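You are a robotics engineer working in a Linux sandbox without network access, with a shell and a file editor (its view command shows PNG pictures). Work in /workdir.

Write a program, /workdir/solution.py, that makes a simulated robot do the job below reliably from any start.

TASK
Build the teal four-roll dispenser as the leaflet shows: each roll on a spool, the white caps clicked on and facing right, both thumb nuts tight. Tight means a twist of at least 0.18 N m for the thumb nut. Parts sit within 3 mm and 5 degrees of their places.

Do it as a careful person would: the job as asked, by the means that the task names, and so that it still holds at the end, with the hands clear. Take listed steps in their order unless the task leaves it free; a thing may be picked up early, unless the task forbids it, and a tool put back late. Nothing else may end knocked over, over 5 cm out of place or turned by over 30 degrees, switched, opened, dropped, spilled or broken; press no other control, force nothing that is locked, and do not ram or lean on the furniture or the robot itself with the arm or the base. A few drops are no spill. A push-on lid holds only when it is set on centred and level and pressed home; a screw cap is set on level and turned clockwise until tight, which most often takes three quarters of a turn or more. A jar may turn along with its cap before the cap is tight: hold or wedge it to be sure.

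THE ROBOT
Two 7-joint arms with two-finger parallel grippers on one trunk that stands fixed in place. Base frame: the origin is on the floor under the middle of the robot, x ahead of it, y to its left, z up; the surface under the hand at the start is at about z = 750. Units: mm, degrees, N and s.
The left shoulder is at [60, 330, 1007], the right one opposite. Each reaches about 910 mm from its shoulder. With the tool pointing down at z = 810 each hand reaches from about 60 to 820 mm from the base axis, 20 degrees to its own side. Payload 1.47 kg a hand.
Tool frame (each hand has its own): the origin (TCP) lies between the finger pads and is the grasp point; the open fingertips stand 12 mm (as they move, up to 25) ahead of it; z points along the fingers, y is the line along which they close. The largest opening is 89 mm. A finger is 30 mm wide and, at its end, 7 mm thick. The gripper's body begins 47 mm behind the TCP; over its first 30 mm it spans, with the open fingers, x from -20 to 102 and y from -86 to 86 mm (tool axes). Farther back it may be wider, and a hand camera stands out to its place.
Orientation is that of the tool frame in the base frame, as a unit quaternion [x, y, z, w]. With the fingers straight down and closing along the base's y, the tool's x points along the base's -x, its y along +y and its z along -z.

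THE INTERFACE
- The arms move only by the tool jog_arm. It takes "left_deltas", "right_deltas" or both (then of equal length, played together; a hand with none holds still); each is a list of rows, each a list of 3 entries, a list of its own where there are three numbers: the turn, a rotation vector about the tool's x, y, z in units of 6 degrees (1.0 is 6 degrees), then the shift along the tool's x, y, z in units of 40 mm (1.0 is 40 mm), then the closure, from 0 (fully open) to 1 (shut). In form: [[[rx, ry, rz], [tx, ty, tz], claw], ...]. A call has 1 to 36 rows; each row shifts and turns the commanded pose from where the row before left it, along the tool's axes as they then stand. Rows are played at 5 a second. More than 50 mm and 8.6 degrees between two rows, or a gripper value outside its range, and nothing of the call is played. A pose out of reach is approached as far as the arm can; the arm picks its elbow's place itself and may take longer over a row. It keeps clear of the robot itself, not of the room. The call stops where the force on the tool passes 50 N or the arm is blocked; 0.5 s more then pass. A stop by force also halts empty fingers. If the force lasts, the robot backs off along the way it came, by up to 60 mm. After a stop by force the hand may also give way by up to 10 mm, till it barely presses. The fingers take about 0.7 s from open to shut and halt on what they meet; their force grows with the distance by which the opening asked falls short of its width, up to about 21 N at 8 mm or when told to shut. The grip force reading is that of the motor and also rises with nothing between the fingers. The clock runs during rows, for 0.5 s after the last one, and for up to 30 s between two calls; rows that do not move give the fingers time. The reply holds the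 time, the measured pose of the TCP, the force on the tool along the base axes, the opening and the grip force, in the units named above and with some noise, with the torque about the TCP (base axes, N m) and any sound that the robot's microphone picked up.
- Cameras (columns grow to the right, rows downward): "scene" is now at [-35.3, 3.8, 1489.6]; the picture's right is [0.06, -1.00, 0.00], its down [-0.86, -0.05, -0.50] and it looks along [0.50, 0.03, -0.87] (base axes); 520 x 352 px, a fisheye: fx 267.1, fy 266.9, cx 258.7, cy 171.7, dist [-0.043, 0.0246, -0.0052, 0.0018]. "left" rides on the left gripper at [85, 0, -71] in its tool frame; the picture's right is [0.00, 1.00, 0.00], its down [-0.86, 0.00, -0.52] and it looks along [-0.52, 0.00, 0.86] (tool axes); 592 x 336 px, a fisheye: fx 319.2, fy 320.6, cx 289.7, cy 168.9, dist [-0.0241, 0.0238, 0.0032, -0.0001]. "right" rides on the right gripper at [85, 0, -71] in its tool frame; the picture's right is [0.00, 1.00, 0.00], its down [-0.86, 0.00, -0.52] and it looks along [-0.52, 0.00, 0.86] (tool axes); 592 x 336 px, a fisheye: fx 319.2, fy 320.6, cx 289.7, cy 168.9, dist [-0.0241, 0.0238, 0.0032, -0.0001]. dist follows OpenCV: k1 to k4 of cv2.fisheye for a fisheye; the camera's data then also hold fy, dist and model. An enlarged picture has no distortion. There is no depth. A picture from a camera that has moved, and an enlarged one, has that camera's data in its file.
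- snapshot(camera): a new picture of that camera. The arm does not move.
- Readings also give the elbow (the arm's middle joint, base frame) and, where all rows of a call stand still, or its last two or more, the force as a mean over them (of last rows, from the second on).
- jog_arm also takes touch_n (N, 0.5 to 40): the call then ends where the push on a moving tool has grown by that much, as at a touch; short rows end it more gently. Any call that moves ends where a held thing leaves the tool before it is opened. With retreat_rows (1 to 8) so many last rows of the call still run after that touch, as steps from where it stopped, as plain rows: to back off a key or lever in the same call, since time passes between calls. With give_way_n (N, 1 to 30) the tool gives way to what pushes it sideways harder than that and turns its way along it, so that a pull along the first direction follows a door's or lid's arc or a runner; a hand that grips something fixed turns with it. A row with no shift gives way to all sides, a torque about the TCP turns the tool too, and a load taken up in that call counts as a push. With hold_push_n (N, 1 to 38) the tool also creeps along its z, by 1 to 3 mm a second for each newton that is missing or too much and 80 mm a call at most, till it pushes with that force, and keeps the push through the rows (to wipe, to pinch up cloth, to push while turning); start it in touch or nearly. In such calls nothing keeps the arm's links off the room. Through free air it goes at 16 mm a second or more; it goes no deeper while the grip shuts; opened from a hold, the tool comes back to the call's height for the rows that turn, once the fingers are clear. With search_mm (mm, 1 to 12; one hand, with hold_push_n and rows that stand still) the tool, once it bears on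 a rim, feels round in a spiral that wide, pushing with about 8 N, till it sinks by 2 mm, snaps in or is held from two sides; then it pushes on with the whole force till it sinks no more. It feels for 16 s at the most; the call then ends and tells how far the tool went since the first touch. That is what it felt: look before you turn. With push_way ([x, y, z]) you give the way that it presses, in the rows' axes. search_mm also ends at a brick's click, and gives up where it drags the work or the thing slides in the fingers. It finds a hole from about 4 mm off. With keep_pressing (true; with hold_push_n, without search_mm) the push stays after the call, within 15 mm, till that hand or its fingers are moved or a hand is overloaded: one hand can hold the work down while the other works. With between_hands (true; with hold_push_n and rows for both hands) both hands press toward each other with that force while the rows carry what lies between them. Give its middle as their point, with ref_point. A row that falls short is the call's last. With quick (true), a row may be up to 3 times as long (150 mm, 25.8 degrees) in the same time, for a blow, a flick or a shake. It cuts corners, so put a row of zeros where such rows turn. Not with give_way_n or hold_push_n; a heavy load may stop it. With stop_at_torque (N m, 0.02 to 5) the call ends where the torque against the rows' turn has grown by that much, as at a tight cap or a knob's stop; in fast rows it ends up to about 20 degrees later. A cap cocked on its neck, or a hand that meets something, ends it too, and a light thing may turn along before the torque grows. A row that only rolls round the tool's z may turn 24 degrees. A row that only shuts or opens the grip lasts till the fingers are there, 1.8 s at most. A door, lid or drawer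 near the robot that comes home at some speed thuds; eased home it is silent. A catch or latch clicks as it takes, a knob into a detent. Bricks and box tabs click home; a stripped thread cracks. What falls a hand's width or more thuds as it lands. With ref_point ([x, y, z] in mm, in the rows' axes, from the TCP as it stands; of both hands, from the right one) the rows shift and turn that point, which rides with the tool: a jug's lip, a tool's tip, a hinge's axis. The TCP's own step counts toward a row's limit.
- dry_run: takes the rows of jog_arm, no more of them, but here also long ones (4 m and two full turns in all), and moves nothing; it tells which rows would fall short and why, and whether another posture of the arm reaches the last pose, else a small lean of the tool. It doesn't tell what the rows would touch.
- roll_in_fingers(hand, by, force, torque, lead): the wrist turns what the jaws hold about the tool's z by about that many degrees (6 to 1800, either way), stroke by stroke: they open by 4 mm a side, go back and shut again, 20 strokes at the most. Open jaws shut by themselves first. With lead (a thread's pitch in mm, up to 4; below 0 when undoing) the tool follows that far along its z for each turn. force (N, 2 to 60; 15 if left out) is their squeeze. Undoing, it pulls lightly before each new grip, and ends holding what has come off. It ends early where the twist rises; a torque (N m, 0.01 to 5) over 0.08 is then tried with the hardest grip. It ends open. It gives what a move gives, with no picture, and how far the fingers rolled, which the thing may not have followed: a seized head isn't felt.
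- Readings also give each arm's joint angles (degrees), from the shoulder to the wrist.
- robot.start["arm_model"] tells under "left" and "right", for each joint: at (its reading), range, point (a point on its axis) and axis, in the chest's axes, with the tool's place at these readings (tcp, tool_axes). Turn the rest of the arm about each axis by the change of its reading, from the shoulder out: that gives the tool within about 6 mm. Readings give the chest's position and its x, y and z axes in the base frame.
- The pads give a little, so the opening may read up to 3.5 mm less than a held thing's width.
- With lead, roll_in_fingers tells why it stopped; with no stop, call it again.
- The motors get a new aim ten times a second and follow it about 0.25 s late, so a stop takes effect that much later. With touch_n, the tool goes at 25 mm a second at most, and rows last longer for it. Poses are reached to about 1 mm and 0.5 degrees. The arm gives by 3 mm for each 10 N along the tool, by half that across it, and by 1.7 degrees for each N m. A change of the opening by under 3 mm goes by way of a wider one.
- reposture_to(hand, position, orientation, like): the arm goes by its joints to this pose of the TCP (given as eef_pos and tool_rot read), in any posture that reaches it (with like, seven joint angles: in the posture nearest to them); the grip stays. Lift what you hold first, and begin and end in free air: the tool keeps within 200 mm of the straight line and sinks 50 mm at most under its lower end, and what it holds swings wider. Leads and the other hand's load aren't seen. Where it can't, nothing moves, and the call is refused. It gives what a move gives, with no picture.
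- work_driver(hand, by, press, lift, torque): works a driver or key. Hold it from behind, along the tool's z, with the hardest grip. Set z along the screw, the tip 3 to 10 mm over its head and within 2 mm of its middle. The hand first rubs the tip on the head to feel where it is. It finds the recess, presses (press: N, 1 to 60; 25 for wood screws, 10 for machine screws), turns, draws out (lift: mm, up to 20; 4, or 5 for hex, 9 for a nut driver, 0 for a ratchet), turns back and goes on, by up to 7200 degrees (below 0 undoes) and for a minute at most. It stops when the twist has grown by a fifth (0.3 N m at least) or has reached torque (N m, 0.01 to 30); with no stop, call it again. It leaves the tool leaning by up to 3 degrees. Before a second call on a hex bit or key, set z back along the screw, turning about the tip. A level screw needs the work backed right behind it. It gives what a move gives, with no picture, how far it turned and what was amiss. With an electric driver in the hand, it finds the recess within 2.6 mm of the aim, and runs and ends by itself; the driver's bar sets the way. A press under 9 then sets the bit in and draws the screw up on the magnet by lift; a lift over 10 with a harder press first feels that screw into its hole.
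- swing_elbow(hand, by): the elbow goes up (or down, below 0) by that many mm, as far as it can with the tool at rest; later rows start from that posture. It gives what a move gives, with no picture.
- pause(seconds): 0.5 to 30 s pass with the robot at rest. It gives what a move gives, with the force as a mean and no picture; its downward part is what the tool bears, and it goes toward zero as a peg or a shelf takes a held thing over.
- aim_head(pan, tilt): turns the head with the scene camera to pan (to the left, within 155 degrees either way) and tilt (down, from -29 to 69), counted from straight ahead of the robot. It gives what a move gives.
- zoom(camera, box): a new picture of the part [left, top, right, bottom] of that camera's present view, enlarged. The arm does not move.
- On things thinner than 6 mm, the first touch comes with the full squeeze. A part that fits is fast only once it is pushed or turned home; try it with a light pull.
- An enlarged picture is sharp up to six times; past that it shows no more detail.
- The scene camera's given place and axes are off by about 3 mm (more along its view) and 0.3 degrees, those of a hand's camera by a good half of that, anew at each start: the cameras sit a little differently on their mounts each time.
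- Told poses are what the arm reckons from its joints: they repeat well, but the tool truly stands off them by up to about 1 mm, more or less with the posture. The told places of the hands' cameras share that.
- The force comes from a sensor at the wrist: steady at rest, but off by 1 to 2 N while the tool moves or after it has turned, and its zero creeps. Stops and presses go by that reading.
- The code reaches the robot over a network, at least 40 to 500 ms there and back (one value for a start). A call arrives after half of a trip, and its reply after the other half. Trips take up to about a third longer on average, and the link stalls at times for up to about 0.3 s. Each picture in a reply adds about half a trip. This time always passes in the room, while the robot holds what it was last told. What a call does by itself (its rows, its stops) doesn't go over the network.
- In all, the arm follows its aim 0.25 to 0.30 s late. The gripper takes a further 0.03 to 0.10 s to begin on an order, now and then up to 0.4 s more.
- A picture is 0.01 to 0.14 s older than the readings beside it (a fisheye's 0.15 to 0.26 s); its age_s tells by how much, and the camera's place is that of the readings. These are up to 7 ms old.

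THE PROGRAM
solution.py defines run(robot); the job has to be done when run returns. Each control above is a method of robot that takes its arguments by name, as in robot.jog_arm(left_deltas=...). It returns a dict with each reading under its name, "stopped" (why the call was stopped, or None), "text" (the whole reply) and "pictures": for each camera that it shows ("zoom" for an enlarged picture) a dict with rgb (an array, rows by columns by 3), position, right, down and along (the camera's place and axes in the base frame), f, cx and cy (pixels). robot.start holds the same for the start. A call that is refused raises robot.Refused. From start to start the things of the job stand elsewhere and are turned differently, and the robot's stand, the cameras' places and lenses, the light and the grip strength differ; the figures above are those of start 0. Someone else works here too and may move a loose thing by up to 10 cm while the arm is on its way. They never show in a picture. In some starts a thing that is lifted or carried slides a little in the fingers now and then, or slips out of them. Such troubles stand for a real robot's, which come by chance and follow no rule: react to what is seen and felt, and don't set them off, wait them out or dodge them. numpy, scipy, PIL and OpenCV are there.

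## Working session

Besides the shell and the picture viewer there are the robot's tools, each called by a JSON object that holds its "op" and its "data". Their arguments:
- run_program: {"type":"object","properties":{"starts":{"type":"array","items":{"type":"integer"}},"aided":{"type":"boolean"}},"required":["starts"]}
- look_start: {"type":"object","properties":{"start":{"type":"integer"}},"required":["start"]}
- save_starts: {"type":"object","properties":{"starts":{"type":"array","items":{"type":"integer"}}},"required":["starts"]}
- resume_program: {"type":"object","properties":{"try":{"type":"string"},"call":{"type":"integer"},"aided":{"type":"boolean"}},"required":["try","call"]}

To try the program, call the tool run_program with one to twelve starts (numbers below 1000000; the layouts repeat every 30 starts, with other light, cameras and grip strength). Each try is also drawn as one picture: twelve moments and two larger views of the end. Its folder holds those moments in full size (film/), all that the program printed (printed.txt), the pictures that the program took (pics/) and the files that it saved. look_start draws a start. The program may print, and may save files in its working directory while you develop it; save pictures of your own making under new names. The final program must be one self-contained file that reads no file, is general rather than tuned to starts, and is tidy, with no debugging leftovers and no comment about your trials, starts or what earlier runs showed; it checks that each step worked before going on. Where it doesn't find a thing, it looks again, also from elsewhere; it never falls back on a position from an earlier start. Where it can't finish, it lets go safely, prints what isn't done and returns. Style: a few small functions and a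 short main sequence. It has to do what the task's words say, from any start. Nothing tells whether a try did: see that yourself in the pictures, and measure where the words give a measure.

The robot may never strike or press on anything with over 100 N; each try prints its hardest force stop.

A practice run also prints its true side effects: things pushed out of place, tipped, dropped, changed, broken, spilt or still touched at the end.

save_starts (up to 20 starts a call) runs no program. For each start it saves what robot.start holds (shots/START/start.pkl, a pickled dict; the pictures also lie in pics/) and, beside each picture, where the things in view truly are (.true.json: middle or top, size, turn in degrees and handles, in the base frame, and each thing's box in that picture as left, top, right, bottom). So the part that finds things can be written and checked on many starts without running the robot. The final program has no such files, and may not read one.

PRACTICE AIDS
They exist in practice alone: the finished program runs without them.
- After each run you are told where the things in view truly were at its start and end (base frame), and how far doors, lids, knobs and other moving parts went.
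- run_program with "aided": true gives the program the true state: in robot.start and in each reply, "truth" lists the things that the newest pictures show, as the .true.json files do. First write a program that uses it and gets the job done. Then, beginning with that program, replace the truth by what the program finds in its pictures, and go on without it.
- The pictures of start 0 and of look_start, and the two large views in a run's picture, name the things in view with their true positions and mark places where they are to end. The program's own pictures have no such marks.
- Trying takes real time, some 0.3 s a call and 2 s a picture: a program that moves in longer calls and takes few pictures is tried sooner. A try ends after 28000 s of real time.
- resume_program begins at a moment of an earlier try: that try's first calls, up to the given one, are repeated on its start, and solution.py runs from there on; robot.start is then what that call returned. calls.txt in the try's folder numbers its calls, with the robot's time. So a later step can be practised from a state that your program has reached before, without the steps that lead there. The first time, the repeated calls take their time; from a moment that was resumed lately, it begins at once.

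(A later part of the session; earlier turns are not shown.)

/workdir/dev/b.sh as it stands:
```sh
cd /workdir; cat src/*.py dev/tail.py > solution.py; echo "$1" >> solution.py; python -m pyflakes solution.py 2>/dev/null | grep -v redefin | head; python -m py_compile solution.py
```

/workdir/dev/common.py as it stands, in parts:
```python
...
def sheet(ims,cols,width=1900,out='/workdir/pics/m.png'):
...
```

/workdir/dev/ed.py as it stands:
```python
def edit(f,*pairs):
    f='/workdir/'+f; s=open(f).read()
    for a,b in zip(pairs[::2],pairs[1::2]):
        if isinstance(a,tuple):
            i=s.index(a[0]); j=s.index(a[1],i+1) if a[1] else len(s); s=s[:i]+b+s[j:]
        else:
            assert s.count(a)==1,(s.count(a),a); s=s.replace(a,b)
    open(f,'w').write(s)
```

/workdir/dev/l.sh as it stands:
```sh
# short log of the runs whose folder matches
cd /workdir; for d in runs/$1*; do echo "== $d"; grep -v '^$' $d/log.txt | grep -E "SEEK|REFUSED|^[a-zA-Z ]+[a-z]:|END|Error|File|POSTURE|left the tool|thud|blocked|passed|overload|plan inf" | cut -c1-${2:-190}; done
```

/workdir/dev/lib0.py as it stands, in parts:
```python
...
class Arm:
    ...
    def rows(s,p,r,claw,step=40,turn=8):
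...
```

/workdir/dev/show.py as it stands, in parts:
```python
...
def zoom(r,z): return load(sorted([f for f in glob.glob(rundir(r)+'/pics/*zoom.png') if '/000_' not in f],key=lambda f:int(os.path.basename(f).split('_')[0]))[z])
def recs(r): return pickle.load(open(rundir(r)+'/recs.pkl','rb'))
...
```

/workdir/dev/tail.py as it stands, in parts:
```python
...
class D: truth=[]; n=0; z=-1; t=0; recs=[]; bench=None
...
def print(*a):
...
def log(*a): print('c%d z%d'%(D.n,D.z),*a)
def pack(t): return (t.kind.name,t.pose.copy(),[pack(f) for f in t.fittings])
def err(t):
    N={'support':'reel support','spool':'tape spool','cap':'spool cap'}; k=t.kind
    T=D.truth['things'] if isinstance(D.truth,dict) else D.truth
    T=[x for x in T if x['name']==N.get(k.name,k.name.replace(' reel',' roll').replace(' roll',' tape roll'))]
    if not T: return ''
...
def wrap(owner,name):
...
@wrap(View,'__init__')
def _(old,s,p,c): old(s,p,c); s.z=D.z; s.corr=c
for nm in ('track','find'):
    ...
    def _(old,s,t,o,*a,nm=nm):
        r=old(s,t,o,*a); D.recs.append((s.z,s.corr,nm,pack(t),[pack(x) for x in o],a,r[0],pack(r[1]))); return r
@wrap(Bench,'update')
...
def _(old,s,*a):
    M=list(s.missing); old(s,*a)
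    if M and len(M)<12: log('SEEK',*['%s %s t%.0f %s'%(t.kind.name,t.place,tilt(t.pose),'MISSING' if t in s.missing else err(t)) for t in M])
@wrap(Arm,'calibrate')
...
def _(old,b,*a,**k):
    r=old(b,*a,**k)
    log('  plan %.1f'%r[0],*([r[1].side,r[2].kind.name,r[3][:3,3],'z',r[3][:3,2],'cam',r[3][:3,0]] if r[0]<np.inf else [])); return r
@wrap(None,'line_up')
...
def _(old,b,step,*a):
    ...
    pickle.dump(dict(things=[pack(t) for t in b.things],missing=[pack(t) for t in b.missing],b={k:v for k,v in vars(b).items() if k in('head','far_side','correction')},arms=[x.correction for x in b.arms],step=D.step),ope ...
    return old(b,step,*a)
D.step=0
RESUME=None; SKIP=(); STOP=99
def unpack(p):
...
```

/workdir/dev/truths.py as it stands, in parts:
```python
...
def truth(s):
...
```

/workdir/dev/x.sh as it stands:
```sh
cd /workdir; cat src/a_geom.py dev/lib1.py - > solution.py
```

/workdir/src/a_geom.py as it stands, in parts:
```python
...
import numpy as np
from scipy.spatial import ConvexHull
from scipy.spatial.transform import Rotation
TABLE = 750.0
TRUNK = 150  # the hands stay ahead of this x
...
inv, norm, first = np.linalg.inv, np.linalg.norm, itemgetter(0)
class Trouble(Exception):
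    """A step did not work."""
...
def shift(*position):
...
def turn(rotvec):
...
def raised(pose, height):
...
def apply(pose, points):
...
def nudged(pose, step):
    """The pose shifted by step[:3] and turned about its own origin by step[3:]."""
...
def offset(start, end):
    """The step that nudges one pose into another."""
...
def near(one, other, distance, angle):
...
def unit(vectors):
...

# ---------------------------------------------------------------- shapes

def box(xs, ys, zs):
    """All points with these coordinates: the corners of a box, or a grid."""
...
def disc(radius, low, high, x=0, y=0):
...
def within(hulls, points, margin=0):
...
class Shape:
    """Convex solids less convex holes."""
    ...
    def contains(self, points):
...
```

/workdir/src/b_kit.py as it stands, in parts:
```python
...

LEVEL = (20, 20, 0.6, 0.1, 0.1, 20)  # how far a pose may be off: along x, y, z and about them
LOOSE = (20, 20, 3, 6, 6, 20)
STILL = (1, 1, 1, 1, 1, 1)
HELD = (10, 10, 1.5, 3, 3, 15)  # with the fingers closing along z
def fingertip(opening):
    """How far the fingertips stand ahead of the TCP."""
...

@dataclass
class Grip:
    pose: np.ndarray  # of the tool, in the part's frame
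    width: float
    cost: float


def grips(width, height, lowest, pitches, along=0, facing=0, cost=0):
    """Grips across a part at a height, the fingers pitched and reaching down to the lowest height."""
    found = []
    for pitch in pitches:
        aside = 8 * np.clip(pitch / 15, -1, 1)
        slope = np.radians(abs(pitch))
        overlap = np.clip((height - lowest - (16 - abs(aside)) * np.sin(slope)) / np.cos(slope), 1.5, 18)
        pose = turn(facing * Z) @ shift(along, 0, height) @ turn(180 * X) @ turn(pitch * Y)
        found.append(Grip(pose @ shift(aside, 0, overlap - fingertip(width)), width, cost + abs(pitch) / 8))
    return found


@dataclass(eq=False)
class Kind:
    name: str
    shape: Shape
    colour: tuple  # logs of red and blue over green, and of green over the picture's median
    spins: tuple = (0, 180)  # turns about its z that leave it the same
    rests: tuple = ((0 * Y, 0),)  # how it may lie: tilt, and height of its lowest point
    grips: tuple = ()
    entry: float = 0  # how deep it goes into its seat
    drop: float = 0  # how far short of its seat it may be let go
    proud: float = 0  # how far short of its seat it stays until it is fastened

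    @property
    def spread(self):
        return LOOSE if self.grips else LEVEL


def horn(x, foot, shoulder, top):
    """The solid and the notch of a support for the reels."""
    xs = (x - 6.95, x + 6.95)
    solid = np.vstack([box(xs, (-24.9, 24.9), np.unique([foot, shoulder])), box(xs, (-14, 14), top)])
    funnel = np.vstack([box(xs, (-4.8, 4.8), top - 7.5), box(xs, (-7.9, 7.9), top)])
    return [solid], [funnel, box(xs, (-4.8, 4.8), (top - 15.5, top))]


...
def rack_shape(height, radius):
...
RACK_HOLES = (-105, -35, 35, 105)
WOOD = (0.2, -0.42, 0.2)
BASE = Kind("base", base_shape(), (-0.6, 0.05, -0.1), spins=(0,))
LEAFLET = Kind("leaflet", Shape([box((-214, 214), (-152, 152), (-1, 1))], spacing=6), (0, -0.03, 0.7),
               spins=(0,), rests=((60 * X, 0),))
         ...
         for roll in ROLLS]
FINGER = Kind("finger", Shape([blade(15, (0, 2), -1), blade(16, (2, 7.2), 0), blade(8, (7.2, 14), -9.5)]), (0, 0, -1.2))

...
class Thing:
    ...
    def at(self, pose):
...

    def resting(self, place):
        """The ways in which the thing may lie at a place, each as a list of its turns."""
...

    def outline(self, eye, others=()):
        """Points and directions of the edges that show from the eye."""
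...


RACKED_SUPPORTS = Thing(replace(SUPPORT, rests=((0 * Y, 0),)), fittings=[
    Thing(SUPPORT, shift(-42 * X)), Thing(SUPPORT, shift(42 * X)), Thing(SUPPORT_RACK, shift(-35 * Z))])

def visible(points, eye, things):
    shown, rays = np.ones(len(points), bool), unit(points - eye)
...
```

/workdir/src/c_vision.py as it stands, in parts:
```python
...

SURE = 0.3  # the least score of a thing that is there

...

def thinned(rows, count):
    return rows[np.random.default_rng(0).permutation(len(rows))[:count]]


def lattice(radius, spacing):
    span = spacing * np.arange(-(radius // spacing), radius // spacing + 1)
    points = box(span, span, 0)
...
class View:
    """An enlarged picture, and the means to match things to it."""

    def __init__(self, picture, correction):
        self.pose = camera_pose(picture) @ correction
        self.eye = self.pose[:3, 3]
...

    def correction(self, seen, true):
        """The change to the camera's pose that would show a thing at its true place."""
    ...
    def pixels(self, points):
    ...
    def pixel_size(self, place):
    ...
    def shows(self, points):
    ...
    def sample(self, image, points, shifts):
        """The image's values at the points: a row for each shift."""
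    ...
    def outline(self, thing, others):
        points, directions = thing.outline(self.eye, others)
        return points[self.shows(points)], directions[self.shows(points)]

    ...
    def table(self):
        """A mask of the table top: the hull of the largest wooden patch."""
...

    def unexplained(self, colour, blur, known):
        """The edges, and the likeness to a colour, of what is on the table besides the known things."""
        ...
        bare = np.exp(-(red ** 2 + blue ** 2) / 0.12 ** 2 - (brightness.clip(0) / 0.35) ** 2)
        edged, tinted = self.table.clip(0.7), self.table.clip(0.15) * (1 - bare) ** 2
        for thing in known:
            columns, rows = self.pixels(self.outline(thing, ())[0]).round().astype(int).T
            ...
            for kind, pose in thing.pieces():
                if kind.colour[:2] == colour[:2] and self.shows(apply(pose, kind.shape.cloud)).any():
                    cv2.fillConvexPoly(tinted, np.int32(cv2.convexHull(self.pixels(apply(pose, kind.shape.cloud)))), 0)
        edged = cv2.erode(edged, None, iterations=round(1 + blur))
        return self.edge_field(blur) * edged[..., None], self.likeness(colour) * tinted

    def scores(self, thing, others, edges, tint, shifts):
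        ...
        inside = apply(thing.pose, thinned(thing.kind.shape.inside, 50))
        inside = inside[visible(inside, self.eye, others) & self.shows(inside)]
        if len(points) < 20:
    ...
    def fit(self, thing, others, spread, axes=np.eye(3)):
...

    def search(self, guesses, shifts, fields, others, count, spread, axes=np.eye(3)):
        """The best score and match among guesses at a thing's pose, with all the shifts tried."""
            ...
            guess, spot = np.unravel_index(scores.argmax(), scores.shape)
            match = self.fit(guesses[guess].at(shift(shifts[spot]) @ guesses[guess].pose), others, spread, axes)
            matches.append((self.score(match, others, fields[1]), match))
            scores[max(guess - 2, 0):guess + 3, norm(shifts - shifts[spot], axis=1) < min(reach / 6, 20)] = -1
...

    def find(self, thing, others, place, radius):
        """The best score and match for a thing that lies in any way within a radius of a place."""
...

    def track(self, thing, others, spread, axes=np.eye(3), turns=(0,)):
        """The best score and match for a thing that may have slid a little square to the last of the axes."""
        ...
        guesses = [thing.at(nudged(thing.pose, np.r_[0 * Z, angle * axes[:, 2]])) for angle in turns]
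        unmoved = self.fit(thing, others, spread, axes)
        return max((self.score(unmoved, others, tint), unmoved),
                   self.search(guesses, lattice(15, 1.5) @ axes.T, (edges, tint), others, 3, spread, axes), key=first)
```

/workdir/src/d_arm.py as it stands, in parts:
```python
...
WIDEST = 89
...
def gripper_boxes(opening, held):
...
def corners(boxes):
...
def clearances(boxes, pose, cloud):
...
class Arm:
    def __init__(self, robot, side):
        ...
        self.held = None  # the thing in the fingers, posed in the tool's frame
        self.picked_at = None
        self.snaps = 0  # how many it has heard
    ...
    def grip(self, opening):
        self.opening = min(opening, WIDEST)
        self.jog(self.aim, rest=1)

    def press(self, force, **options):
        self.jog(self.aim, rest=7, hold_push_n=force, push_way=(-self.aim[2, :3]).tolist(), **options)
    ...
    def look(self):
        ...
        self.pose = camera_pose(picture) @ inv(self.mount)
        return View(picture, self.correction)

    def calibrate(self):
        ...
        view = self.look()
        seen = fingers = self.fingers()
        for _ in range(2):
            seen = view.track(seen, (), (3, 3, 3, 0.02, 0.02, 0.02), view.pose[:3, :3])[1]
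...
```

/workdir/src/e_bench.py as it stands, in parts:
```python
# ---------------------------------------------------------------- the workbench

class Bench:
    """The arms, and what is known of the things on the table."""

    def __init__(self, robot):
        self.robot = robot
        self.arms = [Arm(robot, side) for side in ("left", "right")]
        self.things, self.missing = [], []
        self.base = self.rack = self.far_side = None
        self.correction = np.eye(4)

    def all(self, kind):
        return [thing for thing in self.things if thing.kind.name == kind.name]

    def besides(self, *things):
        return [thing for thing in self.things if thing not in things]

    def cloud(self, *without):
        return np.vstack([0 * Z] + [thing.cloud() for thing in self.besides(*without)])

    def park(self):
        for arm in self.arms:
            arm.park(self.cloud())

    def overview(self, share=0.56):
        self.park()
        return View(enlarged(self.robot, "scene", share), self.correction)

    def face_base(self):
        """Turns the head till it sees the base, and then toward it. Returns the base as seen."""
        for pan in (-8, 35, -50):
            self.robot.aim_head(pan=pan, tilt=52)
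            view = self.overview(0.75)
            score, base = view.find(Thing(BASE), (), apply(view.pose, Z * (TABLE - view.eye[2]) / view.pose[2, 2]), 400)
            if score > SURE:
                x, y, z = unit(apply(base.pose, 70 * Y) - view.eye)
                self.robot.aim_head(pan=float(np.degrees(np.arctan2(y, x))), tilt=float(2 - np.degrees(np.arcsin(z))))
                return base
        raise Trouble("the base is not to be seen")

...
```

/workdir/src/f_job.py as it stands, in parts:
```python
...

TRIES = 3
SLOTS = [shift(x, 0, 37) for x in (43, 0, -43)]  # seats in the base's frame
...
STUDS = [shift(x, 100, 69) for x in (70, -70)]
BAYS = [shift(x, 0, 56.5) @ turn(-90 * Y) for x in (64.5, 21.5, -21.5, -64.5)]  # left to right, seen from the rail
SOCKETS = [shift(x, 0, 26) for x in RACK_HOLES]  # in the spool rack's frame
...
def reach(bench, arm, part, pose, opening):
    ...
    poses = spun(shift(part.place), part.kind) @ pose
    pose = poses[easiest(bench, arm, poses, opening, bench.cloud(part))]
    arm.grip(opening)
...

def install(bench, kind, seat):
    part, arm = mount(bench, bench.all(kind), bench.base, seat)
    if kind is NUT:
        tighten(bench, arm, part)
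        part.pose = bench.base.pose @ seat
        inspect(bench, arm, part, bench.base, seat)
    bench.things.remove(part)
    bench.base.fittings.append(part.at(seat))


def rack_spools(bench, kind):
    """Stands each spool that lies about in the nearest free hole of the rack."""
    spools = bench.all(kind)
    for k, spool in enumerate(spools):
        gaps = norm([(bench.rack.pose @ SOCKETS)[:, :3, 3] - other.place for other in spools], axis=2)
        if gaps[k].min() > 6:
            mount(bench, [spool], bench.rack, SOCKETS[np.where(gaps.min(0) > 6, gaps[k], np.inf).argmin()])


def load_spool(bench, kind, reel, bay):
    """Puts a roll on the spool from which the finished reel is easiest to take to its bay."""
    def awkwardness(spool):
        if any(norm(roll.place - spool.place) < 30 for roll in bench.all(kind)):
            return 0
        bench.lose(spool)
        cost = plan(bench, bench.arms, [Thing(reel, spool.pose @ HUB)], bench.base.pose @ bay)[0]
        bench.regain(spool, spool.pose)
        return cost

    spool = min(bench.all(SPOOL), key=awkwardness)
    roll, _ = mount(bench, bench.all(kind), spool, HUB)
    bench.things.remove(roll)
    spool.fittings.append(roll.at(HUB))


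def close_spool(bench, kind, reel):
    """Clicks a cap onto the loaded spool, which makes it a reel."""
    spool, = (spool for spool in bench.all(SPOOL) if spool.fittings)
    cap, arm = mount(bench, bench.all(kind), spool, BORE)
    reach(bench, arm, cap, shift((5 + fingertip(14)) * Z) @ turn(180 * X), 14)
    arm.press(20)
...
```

```bash
cd /workdir && cp -r src /tmp/src_v1 && python - <<'E'
import sys; sys.path.insert(0,'dev')
from ed import edit
edit('src/b_kit.py',
'LEVEL = (20, 20, 0.6,','LEVEL = (20, 20, 0.4,',
('@dataclass\nclass Grip','def horn('),'''@dataclass
class Hold:
    """A place at which the fingers can close across a part."""
    width: float
    pose: np.ndarray  # in the part's frame, the fingers closing along its y
    depth: float  # how far below it the fingers may reach
    pitches: tuple  # of the fingers; above 0 the camera's side is up
    cost: float = 0

    def tool(self, pitch, aside, overlap):
        return self.pose @ turn(180 * X) @ turn(pitch * Y) @ shift(aside, 0, overlap - fingertip(self.width))

    def for_mounting(self):
        """Tool poses in the part's frame, each with its cost."""
        for pitch in self.pitches:
            aside, slope = 8 * np.clip(pitch / 15, -1, 1), np.radians(abs(pitch))
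            overlap = np.clip((self.depth - (16 - abs(aside)) * np.sin(slope)) / np.cos(slope), 1.5, 18)
            yield self.tool(pitch, aside, overlap), self.cost + abs(pitch) / 8

    def from_all_sides(self):
        """The same for a fallen part: the more upright it can be set down, the better."""
        for pitch, (aside, overlap) in itertools.product(range(-165, 195, 15), ((0, 9), (-9, 3), (9, 3))):
            yield self.tool(pitch, aside, overlap), self.cost + max(abs(pitch - 10) - 40, 0) / 2 - overlap / 2


@dataclass(eq=False)
class Kind:
    name: str
    shape: Shape
    colour: tuple  # logs of red and blue over green, and of green over the picture's median
    spins: tuple = (0, 180)  # turns about its z that leave it the same
    rests: tuple = (0 * Y,)  # the tilts in which it may lie, the usual ones first
    perch: float = 0  # how high over the table it usually lies
    holds: tuple = ()
    entry: float = 0  # how deep it goes into its seat
    drop: float = 0  # how far short of its seat it may be let go
    proud: float = 0  # how far short of its seat it stays until it is fastened

    @property
    def spread(self):
        return LOOSE if self.holds else LEVEL


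def tilts(*angles):
    return tuple(angle * Y for angle in angles)


''',
'(-24.9, 24.9), np.unique([foot, shoulder])), box(xs, (-14, 14), top)','(-24.8, 24.8), np.unique([foot, shoulder])), box(xs, (-13.8, 13.8), top)',
'box(xs, (-7.9, 7.9), top)','box(xs, (-8.1, 8.1), top)',
('LEAFLET = Kind','FINGER = Kind'),'''LEAFLET = Kind("leaflet", Shape([box((-214, 214), (-152, 152), (-1, 1))], spacing=6), (0, -0.03, 0.7), (0,), (60 * X,))
SPOOL_RACK = Kind("spool rack", rack_shape(12, 4.5), WOOD)
CAP_RACK = Kind("cap rack", rack_shape(15, 6.6), WOOD)
SUPPORT_RACK = Kind(
    "support rack", Shape([box((-60, 60), (-35, 35), (0, 11.8))],
                          [box((x - 7.9, x + 7.9), (-26.3, 26.3), (4, 11.8)) for x in (-42, 0, 42)], 3), WOOD)
PLATE_STAND = Kind(
    "plate stand", Shape([box((x - 5, x + 5), (-25, 25), (0, 12)) for x in (-45, 45)]
                         + [box((-40, 40), (-25, -15), (0, 4))], spacing=3), WOOD, spins=(0,))
SUPPORT = Kind(
    "support", Shape(*horn(0, -31, -17, 31)), (0, -0.03, -0.1), rests=(*tilts(0, 90, 30, 60, 120), 103 * X),
    holds=(Hold(14, shift(14 * Z) @ turn(90 * Z), 17, (-30, -15, 0, 15, 30)), Hold(46, shift(-2 * Z), 0, (), 5)),
    perch=4, entry=14, drop=4)
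PLATE = Kind(
    "tear plate", Shape([box((-95, 95), (-12.6, 12.6), (-2, 2))], [disc(3.85, -2, 2, x) for x in (-70, 70)]),
    (0, -0.03, 0.5), rests=(*tilts(0, 15), 40 * X),
    holds=tuple(Hold(24, shift(x * X), depth, (0,), abs(x) / 5 + 7 - depth)
                for x in range(-75, 90, 15) for depth in (7, 3)),
    perch=12, entry=14, drop=9)
NUT = Kind(
    "thumb nut", Shape([disc(12.8, -5, 5), disc(7, -10, -5)], [disc(3.05, -10, 5)], 1.5),
    (0.25, -1.1, 0), ROUND, tilts(0, 180, 90, 41),
    holds=(Hold(24.5, np.eye(4), 5, (0, 20, 40)),), entry=10, drop=7.5, proud=5.5)
SPOOL = Kind(
    "spool", Shape([disc(4, -20, -14), disc(24, -14, -10), disc(18.2, -10, 9.4)], [disc(6.15, -1, 9.4)]),
    (0, -0.03, -0.8), ROUND, tilts(0, 19, 107, 180, 60, 145),
    holds=(Hold(36.4, shift(Z), 8, (-30, -15, 0, 15, 30, 45)),), perch=6, entry=6, drop=2.5)
CAP = Kind(
    "cap", Shape([disc(6, -11, -2), disc(24, -2, 2), disc(4, 2, 8)]),
    (0, -0.03, 0.7), ROUND, tilts(0, 23, 163, 55, 130),
    holds=(Hold(48, np.eye(4), 4, (-15, 0, 15)), Hold(8, shift(5 * Z), 2.2, (0,), 10)),
    perch=6, entry=9, drop=6, proud=4)
ROLL = Shape([disc(29, -9.5, 9.5)], [disc(18.7, -9.5, 9.5)])
COLOURS = dict(orange=(0.55, -0.9, -0.1), green=(-0.6, -0.37, 0), cream=(0.06, -0.2, 0.6), blue=(-0.4, 0.5, -0.2))
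ROLLS = [Kind(f"{name} roll", ROLL, colour, ROUND, tilts(0, 25, 55, 90),
              holds=(Hold(58, shift(Z), 7.5, (-30, -15, 0, 15, 30, 40, 50, 60)),), entry=19.4, drop=8)
         for name, colour in COLOURS.items()]
REELS = [Kind(f"{name} reel", ROLL, colour, ROUND, tilts(0, 90, 20, 160, 55, 125), perch=6,
              holds=(Hold(58, shift(-2 * Z), 8, (-40, -45, -60, -75, -90, -105, -120, -135)),), entry=30, drop=4)
         for name, colour in COLOURS.items()]
''',
('    def resting(','    def outline(self, eye, others'),'''    def bottom(self):
        return self.cloud()[:, 2].min()

    def footing(self):
        """The point under it on the table, or on whatever taller it lies on."""
        return np.r_[self.place[:2], self.bottom() if self.bottom() > TABLE + 15 else TABLE]

    def resting(self, footing):
        """The ways in which the thing may lie on a point, each as a list of its turns."""
        for tilt in self.kind.rests:
            height = self.kind.perch * (not tilt.any() and footing[2] == TABLE) - self.at(turn(tilt)).bottom()
            span = 360 if norm(tilt) % 180 else 360 / len(self.kind.spins)
            yield [self.at(shift(footing + height * Z) @ turn(yaw * Z) @ turn(tilt))
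                   for yaw in np.arange(0, span, 30 if self.kind.spins == ROUND else 4)]

    def sunk_in(self, others):
        points = apply(self.pose, thinned(self.kind.shape.inside, 100))
        return sum(kind.shape.contains(apply(inv(pose), points)).mean() for other in others
                   for kind, pose in other.pieces() if norm(pose[:3, 3] - self.place) < kind.shape.radius + 30) > 0.12

''',
('RACKED_SUPPORTS =','def visible'),'''RACKED_SUPPORTS = Thing(replace(SUPPORT, rests=tilts(0), perch=0, holds=()), fittings=[
    Thing(SUPPORT, shift(-42 * X)), Thing(SUPPORT, shift(42 * X)), Thing(SUPPORT_RACK, shift(-35 * Z))])


''')
edit('src/c_vision.py',
'''def thinned(rows, count):
    return rows[np.random.default_rng(0).permutation(len(rows))[:count]]


''','',
'SURE = 0.3','SURE = 0.38',
'''    def search(self, guesses''','''    def surfaced(self, thing, others):
        """The thing, brought toward the eye till it is out of the others."""
        poses = (shift(way * unit(self.eye - thing.place)) @ thing.pose for way in range(0, 100, 4))
        return next((thing.at(pose) for pose in poses if not thing.at(pose).sunk_in(others)), thing)

    def search(self, guesses''',
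'''            match = self.fit(guesses[guess].at(shift(shifts[spot]) @ guesses[guess].pose), others, spread, axes)
''','''            match = guesses[guess].at(shift(shifts[spot]) @ guesses[guess].pose)
            if reach >= 20 and match.kind.holds:
                match = self.surfaced(match, others)
            match = self.fit(match, others, spread, axes)
''',
('    def find(self','    def track('),'''    def find(self, thing, others, footing, radius):
        """The best score and match for a thing that lies in any way within a radius of a point."""
        kind, size = thing.kind, self.pixel_size(footing)
        spacing = max(2, kind.shape.radius / 30, radius / 100)
        edges, tint = self.unexplained(kind.colour, round(spacing / size / 2, 1), others)
        shifts = lattice(radius, spacing)
        if kind.holds:
            inner, outer = (cv2.blur(tint, (int(width / size),) * 2) for width in (45, 110))
            shifts = shifts[np.argsort(self.sample(0.8 * outer - inner, footing[None], shifts)[:, 0])[:3000]]
        found = []
        for rarity, guesses in enumerate(thing.resting(footing)):
            score, match = self.search(guesses, shifts, (edges, tint), others, 2 if rarity else 5, kind.spread)
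            found.append((score - 0.03 * min(rarity, 2), match))
        best = max(found, key=first)
        return max(best, self.find(thing, others, best[1].footing(), 30), key=first) if radius > 30 else best

''',
'''        unmoved = self.fit(thing, others, spread, axes)
        return max((self.score(unmoved, others, tint), unmoved),''','''        edge_on = thing.kind is SUPPORT  # its depth and pitch hardly show
        unmoved = self.fit(thing, others, LEVEL) if edge_on else self.fit(thing, others, spread, axes)
        return max((self.score(unmoved, others, tint) + (0.12 if edge_on else 0.02), unmoved),''')
edit('src/a_geom.py','''# ---------------------------------------------------------------- shapes
''','''def thinned(rows, count):
    return rows[np.random.default_rng(0).permutation(len(rows))[:count]]


# ---------------------------------------------------------------- shapes
''')
open('src/e_bench.py','w').write('''

# ---------------------------------------------------------------- the workbench

class Bench:
    """The arms, and what is known of the things on the table."""

    def __init__(self, robot):
        self.robot = robot
        self.arms = [Arm(robot, side) for side in ("left", "right")]
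        self.things, self.missing = [], []
        self.base = self.rack = None
        self.far_side = np.inf  # where the kit ends
        self.correction = np.eye(4)  # of the head camera's pose
        self.setbacks, self.dice = 0, np.random.default_rng(0)

    def all(self, kind):
        return [thing for thing in self.things if thing.kind is kind]

    def besides(self, *things):
        return [thing for thing in self.things if thing not in things]

    def cloud(self, *without):
        return np.vstack([0 * Z] + [thing.cloud() for thing in self.besides(*without)])

    def lose(self, thing):
        self.things.remove(thing)
        self.missing.append(thing)

    def regain(self, thing, pose):
        thing.pose = pose
        self.missing.remove(thing)
        self.things.append(thing)

    def update(self, thing, *matches):
        score, match = max(matches, key=first)
        if score < SURE:
            raise Trouble(f"the {thing.kind.name} is not where it was expected")
        thing.pose = match.pose

    def efforts(self, arm, poses, opening, cloud, most_lean=1):
        """How awkward each tool pose is (infinite if it won't do), and the joint angles for it."""
        boxes = gripper_boxes(opening, None)
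        costs, joints = np.full(len(poses), np.inf), np.zeros((len(poses), 7))
        chosen = np.flatnonzero((corners(boxes) @ poses[:, 2, :3].T + poses[:, 2, 3]).min(0) > TABLE - 2)
        if len(chosen):
            joints[chosen], leans, poses = arm.solve(poses[chosen])
            for k, lean, pose in zip(chosen, leans, poses):
                if lean < most_lean and abs(joints[k, 6]) < 160:
                    strain = norm((joints[k] - USUAL[arm.side])[[2, 4]]) / 30
                    costs[k] = lean + strain + self.crowding(boxes, pose, cloud)
        return costs + 3 * self.setbacks * self.dice.random(len(costs)), joints  # after a setback, try it another way

    def crowding(self, boxes, pose, cloud):
        (x, _, z), gaps = apply(pose, corners(boxes)).T, clearances(boxes, pose, cloud)
        if gaps.min() < -1 or z.min() < TABLE - 2 or x.min() < TRUNK:
            return np.inf
        return (30 / (gaps + 2)).sum() + 3 * max(TABLE + 1 - z.min(), 0) + max(x.max() - self.far_side, 0) / 10

    def easiest(self, arms, poses, opening, cloud, extra=0):
        """The arm and the index of the tool pose that go together best."""
        costs = np.array([costs + extra + norm(joints - arm.joints, axis=1) / 100
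                          for arm in arms for costs, joints in [self.efforts(arm, poses, opening, cloud)]])
        if costs.min() == np.inf:
            raise Trouble("the hand has no room")
        return arms[costs.min(1).argmin()], costs.min(0).argmin()

    def park(self):
        for arm in self.arms:
            arm.park(self.cloud())

    def overview(self, share=0.56):
        self.park()
        return View(enlarged(self.robot, "scene", share), self.correction)

    def peer(self, place, distance):
        """A hand camera's view of a place."""
        self.park()
        eyes = [shift(place) @ turn(yaw * Z) @ turn(tilt * X) @ shift(0, distance / 8, -distance)
                for yaw in ROUND for tilt in (155, 175, 195)]
        poses = eyes @ inv(self.arms[0].mount)
        arm, index = self.easiest(self.arms, poses, WIDEST, self.cloud())
        arm.grip(WIDEST)
        arm.travel(poses[index], self.cloud())
        return arm.look()

    def face_base(self):
        """Turns the head till it sees the base, and then toward it. Returns the base as seen."""
        for pan in (-8, 35, -50):
            self.robot.aim_head(pan=pan + 3 * self.setbacks, tilt=52)
            view = self.overview(0.75)
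            middle = apply(view.pose, Z * (TABLE - view.eye[2]) / view.pose[2, 2])
            score, base = view.find(Thing(BASE), (), middle, 400)
            if score > SURE:
                x, y, z = unit(apply(base.pose, 70 * Y) - view.eye)
                self.robot.aim_head(pan=float(np.degrees(np.arctan2(y, x))), tilt=float(2 - np.degrees(np.arcsin(z))))
                return base
        raise Trouble("the base is not to be seen")

    def find_base(self):
        """Measures the base with a hand's camera, and sets the head's camera right by that."""
        self.base = base = self.face_base()
        self.things = [base]
        self.add(Thing(LEAFLET), self.overview(0.75))
        self.update(base, self.peer(apply(base.pose, 40 * Y), 340).find(base, (), base.footing(), 30))
        view = self.overview()
        seen = view.fit(view.find(base, (), base.footing(), 30)[1], (), (20, 20, 10, 0.1, 0.1, 20))
        self.correction = self.correction @ view.correction(seen, base)

    def add(self, thing, view):
        self.update(thing, view.find(thing, self.things, self.base.footing(), 400))
        self.things.append(thing)

    def rack_matches(self, view, kind, parts):
        """Matches for a rack near its parts, and under each pair of them."""
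        places = [part.footing() for part in parts]
        yield view.find(Thing(kind), self.things, np.mean(places, axis=0), 100)
        for (a, b), hole in itertools.product(itertools.combinations(places, 2), RACK_HOLES[:3]):
            pose = shift(a) @ turn(np.degrees(np.arctan2(*(b - a)[1::-1])) * Z) @ shift(-hole * X)
            rack = view.fit(Thing(kind, pose), self.things, LEVEL)
            yield view.score(rack, self.things), rack

    def take_stock(self):
        self.park()
        for arm in self.arms:
            arm.calibrate()
        self.find_base()
        view = self.overview()
        self.add(replace(RACKED_SUPPORTS), view)
        self.things += [Thing(kind if kind is SUPPORT_RACK else SUPPORT, pose) for kind, pose in self.things.pop().pieces()]
        self.missing = [Thing(kind, self.base.pose) for kind in (*ROLLS, PLATE, NUT, NUT, *[CAP] * 4, *[SPOOL] * 4)]
        self.seek(view, self.base.footing(), 420)
        for kind, part in ((SPOOL_RACK, SPOOL), (CAP_RACK, CAP), (PLATE_STAND, PLATE)):
            self.things.append(max(self.rack_matches(view, kind, self.locate(part)), key=first)[1])
        self.rack = self.all(SPOOL_RACK)[0]
        self.far_side = self.cloud(*self.all(LEAFLET))[:, 0].max()

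    def seek(self, view, footing, radius):
        for thing in list(self.missing):
            expected = view.fit(thing, self.things, thing.kind.spread)
            score, match = max((view.score(expected, self.things), expected),
                               view.find(thing, self.things, footing, radius), key=first)
            if score > SURE:
                self.regain(thing, match.pose)

    def survey(self):
        """Checks that each loose thing is where it was last seen, and seeks those that are not."""
        view = self.overview()
        for thing in [thing for thing in self.things if thing.kind.holds or thing is self.base]:
            others = self.besides(thing)
            if view.score(view.fit(thing, others, STILL), others) < SURE - 0.1:
                self.lose(thing)
        self.seek(view, self.base.footing(), 420)

    def locate(self, kind):
        """The things of a kind. Where the head has missed one, a hand's camera looks for it."""
        places = [thing.footing() for thing in self.missing if thing.kind is kind]
        for place in [*places, *apply(self.base.pose, box((0, -170, 170), (0, 200), 0))]:
            if any(thing.kind is kind for thing in self.missing):
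                self.seek(self.peer(place, 320), np.r_[place[:2], TABLE], 160)
        if not self.all(kind):
            raise Trouble(f"no {kind.name} is to be seen")
        return self.all(kind)

    def free_spots(self):
        """The roomiest points on the table within the kit."""
        kit = ConvexHull(self.cloud(*self.all(LEAFLET))[1:, :2]).equations
        spots = self.base.footing() + lattice(300, 20)
        spots = spots[within([kit], spots[:, :2], -30)]
        return spots[np.argsort(-KDTree(self.cloud()[:, :2]).query(spots[:, :2])[0])[:3]]


# ---------------------------------------------------------------- picking and placing

SLACK = 12  # how much wider than a part the fingers open


@dataclass
class Grasp:
    cost: float
    arm: Arm
    part: Thing
    pose: np.ndarray
    width: float
    mounts: bool  # whether the part can go to its seat in this grasp


def spun(pose, kind):
    return pose @ np.array([turn(angle * Z) for angle in kind.spins])


def grasps(bench, arms, parts, goal=None):
    """The grasps that bring one of the parts to a goal; without a goal, those that merely lift it."""
    for arm, part in itertools.product(arms, parts):
        kind, cloud, mounts = part.kind, bench.cloud(part), goal is not None
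        for hold in kind.holds:
            for tool, cost in hold.for_mounting() if mounts else hold.from_all_sides():
                poses, opening = spun(part.pose, kind) @ tool, hold.width + SLACK
                costs, start = bench.efforts(arm, poses, opening, cloud, most_lean=6)
                costs += cost + norm(start - arm.joints, axis=1) / 100 + 3 * (arm.side == "right")
                if mounts and costs.min() < np.inf:
                    placing, end = bench.efforts(arm, spun(raised(goal, kind.proud), kind) @ tool, opening, cloud, 0.5)
                    costs += (placing[:, None] + norm(start - end[:, None], axis=2) / 100).min(0)
                if costs.min() < np.inf:
                    yield Grasp(costs.min(), arm, part, poses[costs.argmin()], hold.width, mounts)


def plan(bench, arms, parts, goal):
    """The best grasp, if there is any."""
    options = list(grasps(bench, arms, parts, goal)) or grasps(bench, arms, parts)
    return min(options, key=lambda grasp: grasp.cost, default=None)


def examine(bench, view, part):
    others = bench.besides(part)
    bench.update(part, view.track(part, others, LOOSE), view.find(part, others, part.footing(), 25))


def approach(bench, parts, goal):
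    """Chooses one of the parts and looks at it from above its grasp. Returns that grasp."""
    grasp = plan(bench, bench.arms, parts, goal)
    if not grasp or not grasp.mounts:
        part = grasp.part if grasp else parts[0]
        examine(bench, bench.peer(part.place, 230), part)
        bench.park()
        grasp = plan(bench, bench.arms, parts, goal)
    for _ in range(4):
        if not grasp:
            break
        arm, seen_from = grasp.arm, grasp.pose
        arm.grip(grasp.width + SLACK)
        arm.travel(raised(grasp.pose, 55), bench.cloud())
        examine(bench, arm.look(), grasp.part)
        grasp = plan(bench, [arm], [grasp.part], goal)
        if grasp and near(seen_from, grasp.pose, 15, 35):
            return grasp
    raise Trouble("there is no way to grip it")


def lift(bench, grasp):
    arm, part = grasp.arm, grasp.part
    arm.grip(grasp.width + SLACK)
    arm.posture(raised(grasp.pose, 30))
    arm.jog(arm.solve(grasp.pose[None], arm.joints[None])[2][0], pace=4, touch_n=8)
    if not near(arm.pose, grasp.pose, 3.5, 8):
        raise Trouble("the fingers met something on their way down")
    arm.grip(0)
    if abs(arm.width - grasp.width) > 4.5:
        raise Trouble("the fingers did not close on it")
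    miss = offset(np.eye(4), inv(arm.pose) @ grasp.pose) * (1, 0, 1, 0, 1, 0)  # the pads centre the part
    arm.held, arm.taken_from = part.at(nudged(np.eye(4), miss) @ inv(grasp.pose) @ part.pose), part.pose
    bench.lose(part)
    arm.rise(25)


def release(arm):
    arm.held = None
    arm.grip(arm.width + SLACK - 2)
    arm.rise(50)


def set_down(bench, arm, pose):
    arm.travel(raised(pose, 25), bench.cloud())
    arm.jog(pose, pace=3, touch_n=4)
    release(arm)


def stand_up(bench, arm):
    """Sets the held part down where there is room, as upright as the hand can turn it."""
    poses, points = [], np.vstack([arm.held.cloud(), corners(gripper_boxes(arm.width, None))])
    for spot, yaw, pitch in itertools.product(bench.free_spots(), ROUND[::2], range(-35, 60, 5)):
        pose = turn(yaw * Z) @ turn(180 * X) @ turn(pitch * Y)
        poses.append(shift(spot - apply(pose, points)[:, 2].min() * Z) @ pose)
    tilt = np.degrees(np.arccos((poses @ arm.held.pose)[:, 2, 2].clip(-1, 1)))
    set_down(bench, arm, poses[bench.easiest([arm], np.array(poses), arm.width + SLACK, bench.cloud(), tilt)[1]])


def line_up(bench, arm, host, seat):
    """Brings the held part over its seat, looking at both together. Returns the tool pose that seats it."""
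    hover = max(arm.held.kind.entry + 12, 35)
    for _ in range(3):
        arm.posture(raised(host.pose @ seat @ inv(arm.held.pose), hover))
        view, held = arm.look(), arm.held.at(arm.pose @ arm.held.pose)
        bench.update(held, view.track(held, bench.things, HELD, arm.pose[:3, [2, 0, 1]], range(-24, 25, 4)))
        bench.update(host, view.track(host, [*bench.besides(host), held], LEVEL))
        arm.held.pose = inv(arm.pose) @ held.pose
        if near(held.pose, raised(host.pose @ seat, hover), 5, 6):
            break
    return host.pose @ seat @ inv(arm.held.pose)


def lower(arm, target):
    """Lowers the held part gently, and feels round for the way in if it bears too early. Tells if it went in."""
    kind = arm.held.kind
    arm.posture(raised(target, kind.entry + 6))
    arm.jog(raised(target, -1), pace=1.5, touch_n=4)
    for options in ({}, {"search_mm": 3}):
        if arm.pose[2, 3] > target[2, 3] + kind.drop and kind not in REELS:  # rubbing would prise a reel apart
            arm.press(5, **options)
    return arm.pose[2, 3] < target[2, 3] + kind.drop


def insert(bench, arm, host, seat):
    """Carries the held part to its seat and lowers it in."""
    kind, seats = arm.held.kind, spun(seat, arm.held.kind)
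    poses = raised(host.pose, kind.proud) @ seats @ inv(arm.held.pose)
    index = bench.easiest([arm], poses, arm.width + SLACK - 2, bench.cloud())[1]
    arm.travel(raised(poses[index], max(kind.entry + 12, 35)), bench.cloud())
    for aside in (0, 0.8, -0.8, 1.6, -1.6, 0.4, -0.4):
        if lower(arm, line_up(bench, arm, host, shift(aside * X) @ seats[index])):
            return
        arm.rise(12)
    raise Trouble("it does not go in")


def seated(bench, arm, part, host, seat):
    """Looks whether a part sits in its seat."""
    view, proud = arm.look(), part.kind.proud
    bench.update(host, view.track(host, bench.besides(host), LEVEL), (0.6, host))
    bench.update(part, view.track(part, bench.besides(part), LOOSE))
    return any(near(raised(pose, height), part.pose, 2.8, 9) and norm(pose[:3, 2] - part.pose[:3, 2]) < 0.08
               for pose in spun(host.pose @ seat, part.kind) for height in (0, proud / 2, proud))


def mount(bench, parts, host, seat):
    """Sees to it that one of the parts sits in a seat of the host. Returns it, and the arm that hovers over it."""
    goal = host.pose @ seat
    grasp = approach(bench, [part for part in parts if norm(part.place - goal[:3, 3]) < 45] or parts, goal)
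    arm, part = grasp.arm, grasp.part
    if norm(part.place - goal[:3, 3]) < 15 and seated(bench, arm, part, host, seat):
        return part, arm
    lift(bench, grasp)
    if not grasp.mounts:
        stand_up(bench, arm)
        raise Trouble("it had to be stood up first")
    part.pose = goal
    insert(bench, arm, host, seat)
    release(arm)
    bench.regain(part, host.pose @ seat)
    if not seated(bench, arm, part, host, seat):
        raise Trouble("it does not sit right")
    return part, arm
''')
edit('src/d_arm.py','self.picked_at = None','self.taken_from = None',
'        return View(picture, self.correction)','        return View(picture, self.correction, [self.fingers()])',
'''        seen = fingers = self.fingers()
''','''        seen = fingers = view.foreground.pop()
''',
'''        self.opening = min(opening, WIDEST)
        self.jog(self.aim, rest=1)
''','''        self.opening = min(opening, WIDEST)
        if abs(self.width - self.opening) > 1:
            self.jog(self.aim, rest=1)
''')
edit('src/c_vision.py','''    def __init__(self, picture, correction):
''','''    def __init__(self, picture, correction, foreground=()):
        self.foreground = foreground
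''',
'thing.outline(self.eye, others)','thing.outline(self.eye, [*others, *self.foreground])',
'visible(inside, self.eye, others)','visible(inside, self.eye, [*others, *self.foreground])',
'for thing in known:','for thing in (*known, *self.foreground):')
edit('src/f_job.py',
'TRIES = 3','TRIES = 8',
'shift(x, 0, 56.5)','shift(x + 0.2, 0, 56.2)',
'poses[easiest(bench, arm, poses, opening, bench.cloud(part))]','poses[bench.easiest([arm], poses, opening, bench.cloud(part))[1]]',
('def install(',None),'''def install(bench, kind, seat):
    part, arm = mount(bench, bench.locate(kind), *bench.locate(BASE), seat)
    if kind is NUT:
        tighten(bench, arm, part)
        if not seated(bench, arm, part, bench.base, seat):
            raise Trouble("it does not sit right")
    bench.things.remove(part)
    bench.base.fittings.append(part.at(seat))


def rack_spools(bench, kind):
    """Stands each spool that lies about in the nearest free hole of the rack."""
    spools = bench.locate(kind)
    for k, spool in enumerate(spools):
        gaps = norm([(bench.rack.pose @ SOCKETS)[:, :3, 3] - other.place for other in spools], axis=2)
        if gaps[k].min() > 8:
            bench.park()
            mount(bench, [spool], bench.rack, SOCKETS[np.where(gaps.min(0) > 8, gaps[k], np.inf).argmin()])


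def load_spool(bench, kind):
    """Puts a roll on the farthest spool."""
    roll, = bench.locate(kind)
    spool = max(bench.locate(SPOOL), key=lambda spool: (norm(roll.place - spool.place) < 30, spool.place[0]))
    mount(bench, [roll], spool, HUB)
    bench.things.remove(roll)
    spool.fittings.append(roll.at(HUB))


def close_spool(bench, kind, reel):
    """Clicks a cap onto the loaded spool, which makes it a reel."""
    spool = max(bench.locate(SPOOL), key=lambda spool: len(spool.fittings))
    cap, arm = mount(bench, bench.locate(kind), spool, BORE)
    reach(bench, arm, cap, shift((5 + fingertip(14)) * Z) @ turn(180 * X), 14)
    arm.press(20)
    arm.rise(50)
    if not seated(bench, arm, cap, spool, BORE):
        raise Trouble("it does not sit right")
    pieces = [Thing(SPOOL, inv(HUB)), Thing(CAP, inv(HUB) @ BORE)]
    bench.things = bench.besides(spool, cap) + [Thing(reel, spool.pose @ HUB, pieces)]


def let_go(bench):
    """Puts back what a hand still holds, and lifts the hands off the work."""
    for arm in bench.arms:
        if arm.held:
            set_down(bench, arm, arm.taken_from @ inv(arm.held.pose))
        elif arm.pose[2, 3] < TABLE + 100:
            release(arm)


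def attempt(bench, step, *arguments):
    for bench.setbacks in range(TRIES):
        try:
            if bench.setbacks:
                let_go(bench)
            bench.survey()
            return step(bench, *arguments)
        except (Trouble, bench.robot.Refused) as trouble:
            print(f"{arguments[0].name}: {trouble}")
    raise Trouble("gave up")


def leaflet():
    """The steps, in the leaflet's order."""
    steps = [(install, SUPPORT, slot) for slot in SLOTS] + [(install, PLATE, RAIL)]
    steps += [(install, NUT, stud) for stud in STUDS]
    for roll, reel, bay in zip(ROLLS, REELS, BAYS):
        steps += [(rack_spools, SPOOL), (load_spool, roll), (close_spool, CAP, reel), (install, reel, bay)]
    return steps


def run(robot):
    bench = Bench(robot)
    bench.take_stock()
    for step in leaflet():
        attempt(bench, *step)
    bench.park()
''')
edit('src/a_geom.py','import ConvexHull','import ConvexHull, KDTree')
edit('dev/tail.py',"def _(old,s,p,c): old(s,p,c);","def _(old,s,p,c,*a): old(s,p,c,*a);",
"[pack(x) for x in o],a","[pack(x) for x in (*o,*s.foreground)],a",
"    log('  plan %.1f'%r[0],*([r[1].side,r[2].kind.name,r[3][:3,3],'z',r[3][:3,2],'cam',r[3][:3,0]] if r[0]<np.inf else [])); return r",
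"""    log('  plan',*(['%.1f'%r.cost,r.arm.side,r.part.kind.name,r.pose[:3,3],'z',r.pose[:3,2],'cam',r.pose[:3,0],'w',r.width,'' if r.mounts else 'RESCUE'] if r else ['inf'])); return r
@wrap(View,'fit')
def _(old,s,t,o,spread,*a):
    r=old(s,t,o,spread,*a)
    if spread is STILL and s.score(r,o)<.45: log('  weak',t.kind.name,'%.2f'%s.score(r,o),t.place)
    return r
@wrap(Bench,'peer')
def _(old,s,*a): log('PEER',*a); return old(s,*a)""",
"'%s %s t%.0f %s'%(t.kind.name,t.place,","'%s %.2f %s t%.0f %s'%(t.kind.name,[x[6] for x in D.recs if x[3][0]==t.kind.name][-1],t.place,")
E
sed -i 's/SEEK|/SEEK|RESCUE|PEER|DROP|/' dev/l.sh; sh dev/b.sh
```

```text
(no output)
```

```bash
cd /workdir && python - <<'E'
import sys,re; sys.path.insert(0,'dev')
from ed import edit
edit('src/b_kit.py','''              holds=(Hold(58, shift(-2 * Z), 8, (-40, -45, -60, -75, -90, -105, -120, -135)),), entry=30, drop=4)
''','''              holds=(Hold(58, shift(-2 * Z), 8, (-40, -45)), Hold(58, turn(90 * Y), 10, (-30, -15, 0, 15, 30)),
                     Hold(58, turn(180 * Y), 9, (45, 55))), entry=30, drop=4)
''')
edit('src/e_bench.py','''    def overview(''','''    def move(self, arm, pose):
        self.park(but=arm)
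        arm.travel(pose, self.cloud())

    def overview(''',
'''    def park(self):
        for arm in self.arms:
            arm.park(self.cloud())
''','''    def park(self, but=None):
        for arm in self.arms:
            if arm is not but:
                arm.park(self.cloud())
''',
'''view of a place."""
        self.park()
''','''view of a place."""
''','arm.travel(poses[index], self.cloud())','self.move(arm, poses[index])',
'        bench.park()\n','')
edit('src/f_job.py','            bench.park()\n','')
for f in ('src/e_bench.py','src/f_job.py'):
    s=open(f).read(); s=re.sub(r'arm\.travel\((.*), bench\.cloud\(\)\)',r'bench.move(arm, \1)',s); open(f,'w').write(s)
edit('dev/tail.py',"    return old(b,step,*a)\nD.step=0","""    D.drop=any(k in a[0].name for k in DROPS)
    try: return old(b,step,*a)
    except Trouble:
        if not DROPS: raise
        print('FAILED step: going on'); let_go(b)
D.step=0; DROPS=(); FAST=False; D.drop=False; D.rng=np.random.default_rng()
@wrap(Arm,'travel')
def _(old,s,*a):
    if not(s.held and D.drop): return old(s,*a)
    D.drop=False; legs=[]; s.posture=lambda *x:legs.append(x); old(s,*a); del s.posture
    P=[s.pose]+[l[0] for l in legs]; w=np.array([norm(offset(p,q)[:3]) for p,q in zip(P,P[1:])]); k=D.rng.choice(len(w),p=w/w.sum())
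    for l in legs[:k]: s.posture(*l)
    f=D.rng.random(); o=offset(P[k],P[k+1]); s.posture(nudged(P[k],f*o),s.joints+f*(legs[k][1]-s.joints))
    log('DROP',s.held.kind.name,(s.pose@s.held.pose)[:3,3]); s.opening=s.width+6; s.jog(shift(20*unit(o[:3]))@s.aim,pace=11,rest=2); s.grip(0)
@wrap(None,'tighten')
def _(old,*a):
    if not FAST: old(*a)""")
E
sh dev/b.sh "FAST=True"; cat > dev/stock.py <<'E'
from show import *
# replay the head camera's stock-taking on recorded pictures
N={'support':'reel support','spool':'tape spool','cap':'spool cap'}
for r in sys.argv[1:]:
    R=recs(r); x=[x for x in R if x[2]=='find' and x[3][0]=='orange roll'][0]; s=int(r.split('start')[1])%30; t0=time.time()
    v=View(zoom(r,x[0]),x[1]); things=[unpack(o) for o in x[4] if o[0] in('base','leaflet')]; c=things[0].footing(); out=[]
    for t in [RACKED_SUPPORTS]+[Thing(k) for k in (*ROLLS,PLATE,NUT,NUT,*[CAP]*4,*[SPOOL]*4)]:
        sc,m=v.find(t,things,c,420); things+=[Thing(*p) for p in m.pieces()]; k=t.kind
        p=apply(m.pose,(k.shape.cloud.min(0)+k.shape.cloud.max(0))/2); T=[q for q in truth(s) if q['name']==N.get(k.name,k.name.replace(' roll',' tape roll'))]
        q=min(T,key=lambda q:norm(p-q['centre'])) if T else None; e=(norm(p-q['centre']),np.degrees(np.arccos(m.pose[2,2]))-q['tilt']) if q else (0,np.degrees(np.arccos(m.pose[2,2])))
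        out.append('%s%.0f'%(k.name[:2],100*sc)+('(%.0f/%.0f)'%e if e[0]>7 or abs(e[1])>10 else ''))
    print(r,'%.0fs'%(time.time()-t0),*out,'| false:',*['%s%.0f'%(k.name[:2],100*v.find(Thing(k),things,c,420)[0]) for k in (SUPPORT,ROLLS[0],ROLLS[2],PLATE,NUT,CAP,SPOOL)])
E
python dev/stock.py 025_start0 028_start2 028_start9 & python dev/stock.py 028_start14 028_start28; wait
```

```text
028_start14 45s su59 or77 gr88 cr74 bl76 te77 th83 th82 ca80 ca79(6/165) ca79(6/166) ca75 sp71 sp71 sp67 sp58 | false: su51 or27 cr51 te53 th23 ca22 sp40
028_start28 47s su57 or76 gr87 cr75 bl68 te87 th81 th79 ca85(8/-9) ca78(7/165) ca77 ca77 sp64 sp64 sp61 sp53 | false: su27 or29 cr48 te22 th23 ca18 sp26
025_start0 46s su54 or75 gr86 cr78 bl73 te79 th84 th80 ca89(5/-17) ca77(5/129) ca77(8/166) ca77(8/165) sp66 sp65 sp58 sp64 | false: su41 or26 cr41 te35 th19 ca19 sp21
028_start2 48s su53 or74 gr85 cr75 bl70 te85 th82 th78 ca79(6/130) ca79 ca76(6/130) ca76(7/165) sp65 sp61 sp60 sp59 | false: su63 or29 cr44 te38 th25 ca24 sp36
028_start9 28s su55 or70 gr67 cr78 bl75 te79 th82 th77 ca86(6/-18) ca79(6/165) ca77(6/167) ca76(5/22) sp83(9/-5) sp68 sp66 sp58(10/0) | false: su46 or25 cr54 te40 th21 ca24 sp38
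```

```bash
cd /workdir && python - <<'E'
import sys,re; sys.path.insert(0,'dev')
from ed import edit
edit('src/c_vision.py','score - 0.03 * min(rarity, 2), match','score - 0.03 * size * min(rarity, 2) ** 2, match',
'''        self.foreground = foreground
''','''        self.foreground, self.novel = foreground, 1
''',
'self.table.clip(0.15) * (1 - bare) ** 2','self.table.clip(0.15) * (1 - bare) ** 2 * self.novel',
'''                if kind.colour[:2] == colour[:2] and self.shows(apply(pose, kind.shape.cloud)).any():
                    cv2.fillConvexPoly(tinted, np.int32(cv2.convexHull(self.pixels(apply(pose, kind.shape.cloud)))), 0)
''','''                if kind.colour[:2] == colour[:2]:
                    self.blot_out(tinted, Thing(kind, pose))
''',
'''    def unexplained(''','''    def blot_out(self, image, thing):
        if self.shows(thing.cloud()).any():
            cv2.fillConvexPoly(image, np.int32(cv2.convexHull(self.pixels(thing.cloud()))), 0)

    def discount(self, backdrop):
        """Keeps searches away from what looks the same as in an earlier picture."""
        change = norm(cv2.blur(self.light - backdrop / np.median(backdrop / self.light), (3, 3)), axis=2)
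        self.novel = cv2.dilate(np.float32(change > 14), None, iterations=3)

    def unexplained(''')
edit('src/e_bench.py','self.base = self.rack = None','self.base = self.rack = self.backdrop = None',
'''[:, 0].max()

''','''[:, 0].max()
        self.backdrop = view.light.copy()
        for part in self.things:
            if part.kind.holds:
                view.blot_out(self.backdrop, part)

''',
'''        view = self.overview()
        for thing in [thing''','''        view = self.overview()
        view.discount(self.backdrop)
        for thing in [thing''',
'''            if score > SURE:
                self.regain''','''            if score > least:
                self.regain''','def seek(self, view, footing, radius):','def seek(self, view, footing, radius, least=SURE):',
'''< SURE - 0.1:
                self.lose(thing)
        self.seek(view, self.base.footing(), 420)''','''< 0.3:
                self.lose(thing)
        self.seek(view, self.base.footing(), 420, 0.2)''',
'max((view.score(expected, self.things), expected),','max((view.score(expected, self.things) - 0.2, expected),')
E
cat > /tmp/s.py <<'E'
import sys; sys.path.insert(0,'/workdir/dev')
from show import *
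ims=[]
for r,z in (('028_start2',22),('028_start9',54),('028_start28',13)):
    a,b=(View(zoom(r,k),np.eye(4)) for k in (6,z)); b.discount(a.light); ims.append(np.uint8(zoom(r,z)['rgb']*(.3+.7*b.novel[...,None])))
sheet(ims,3,1350)
E
python /tmp/s.py
```

```text
(no output)
```

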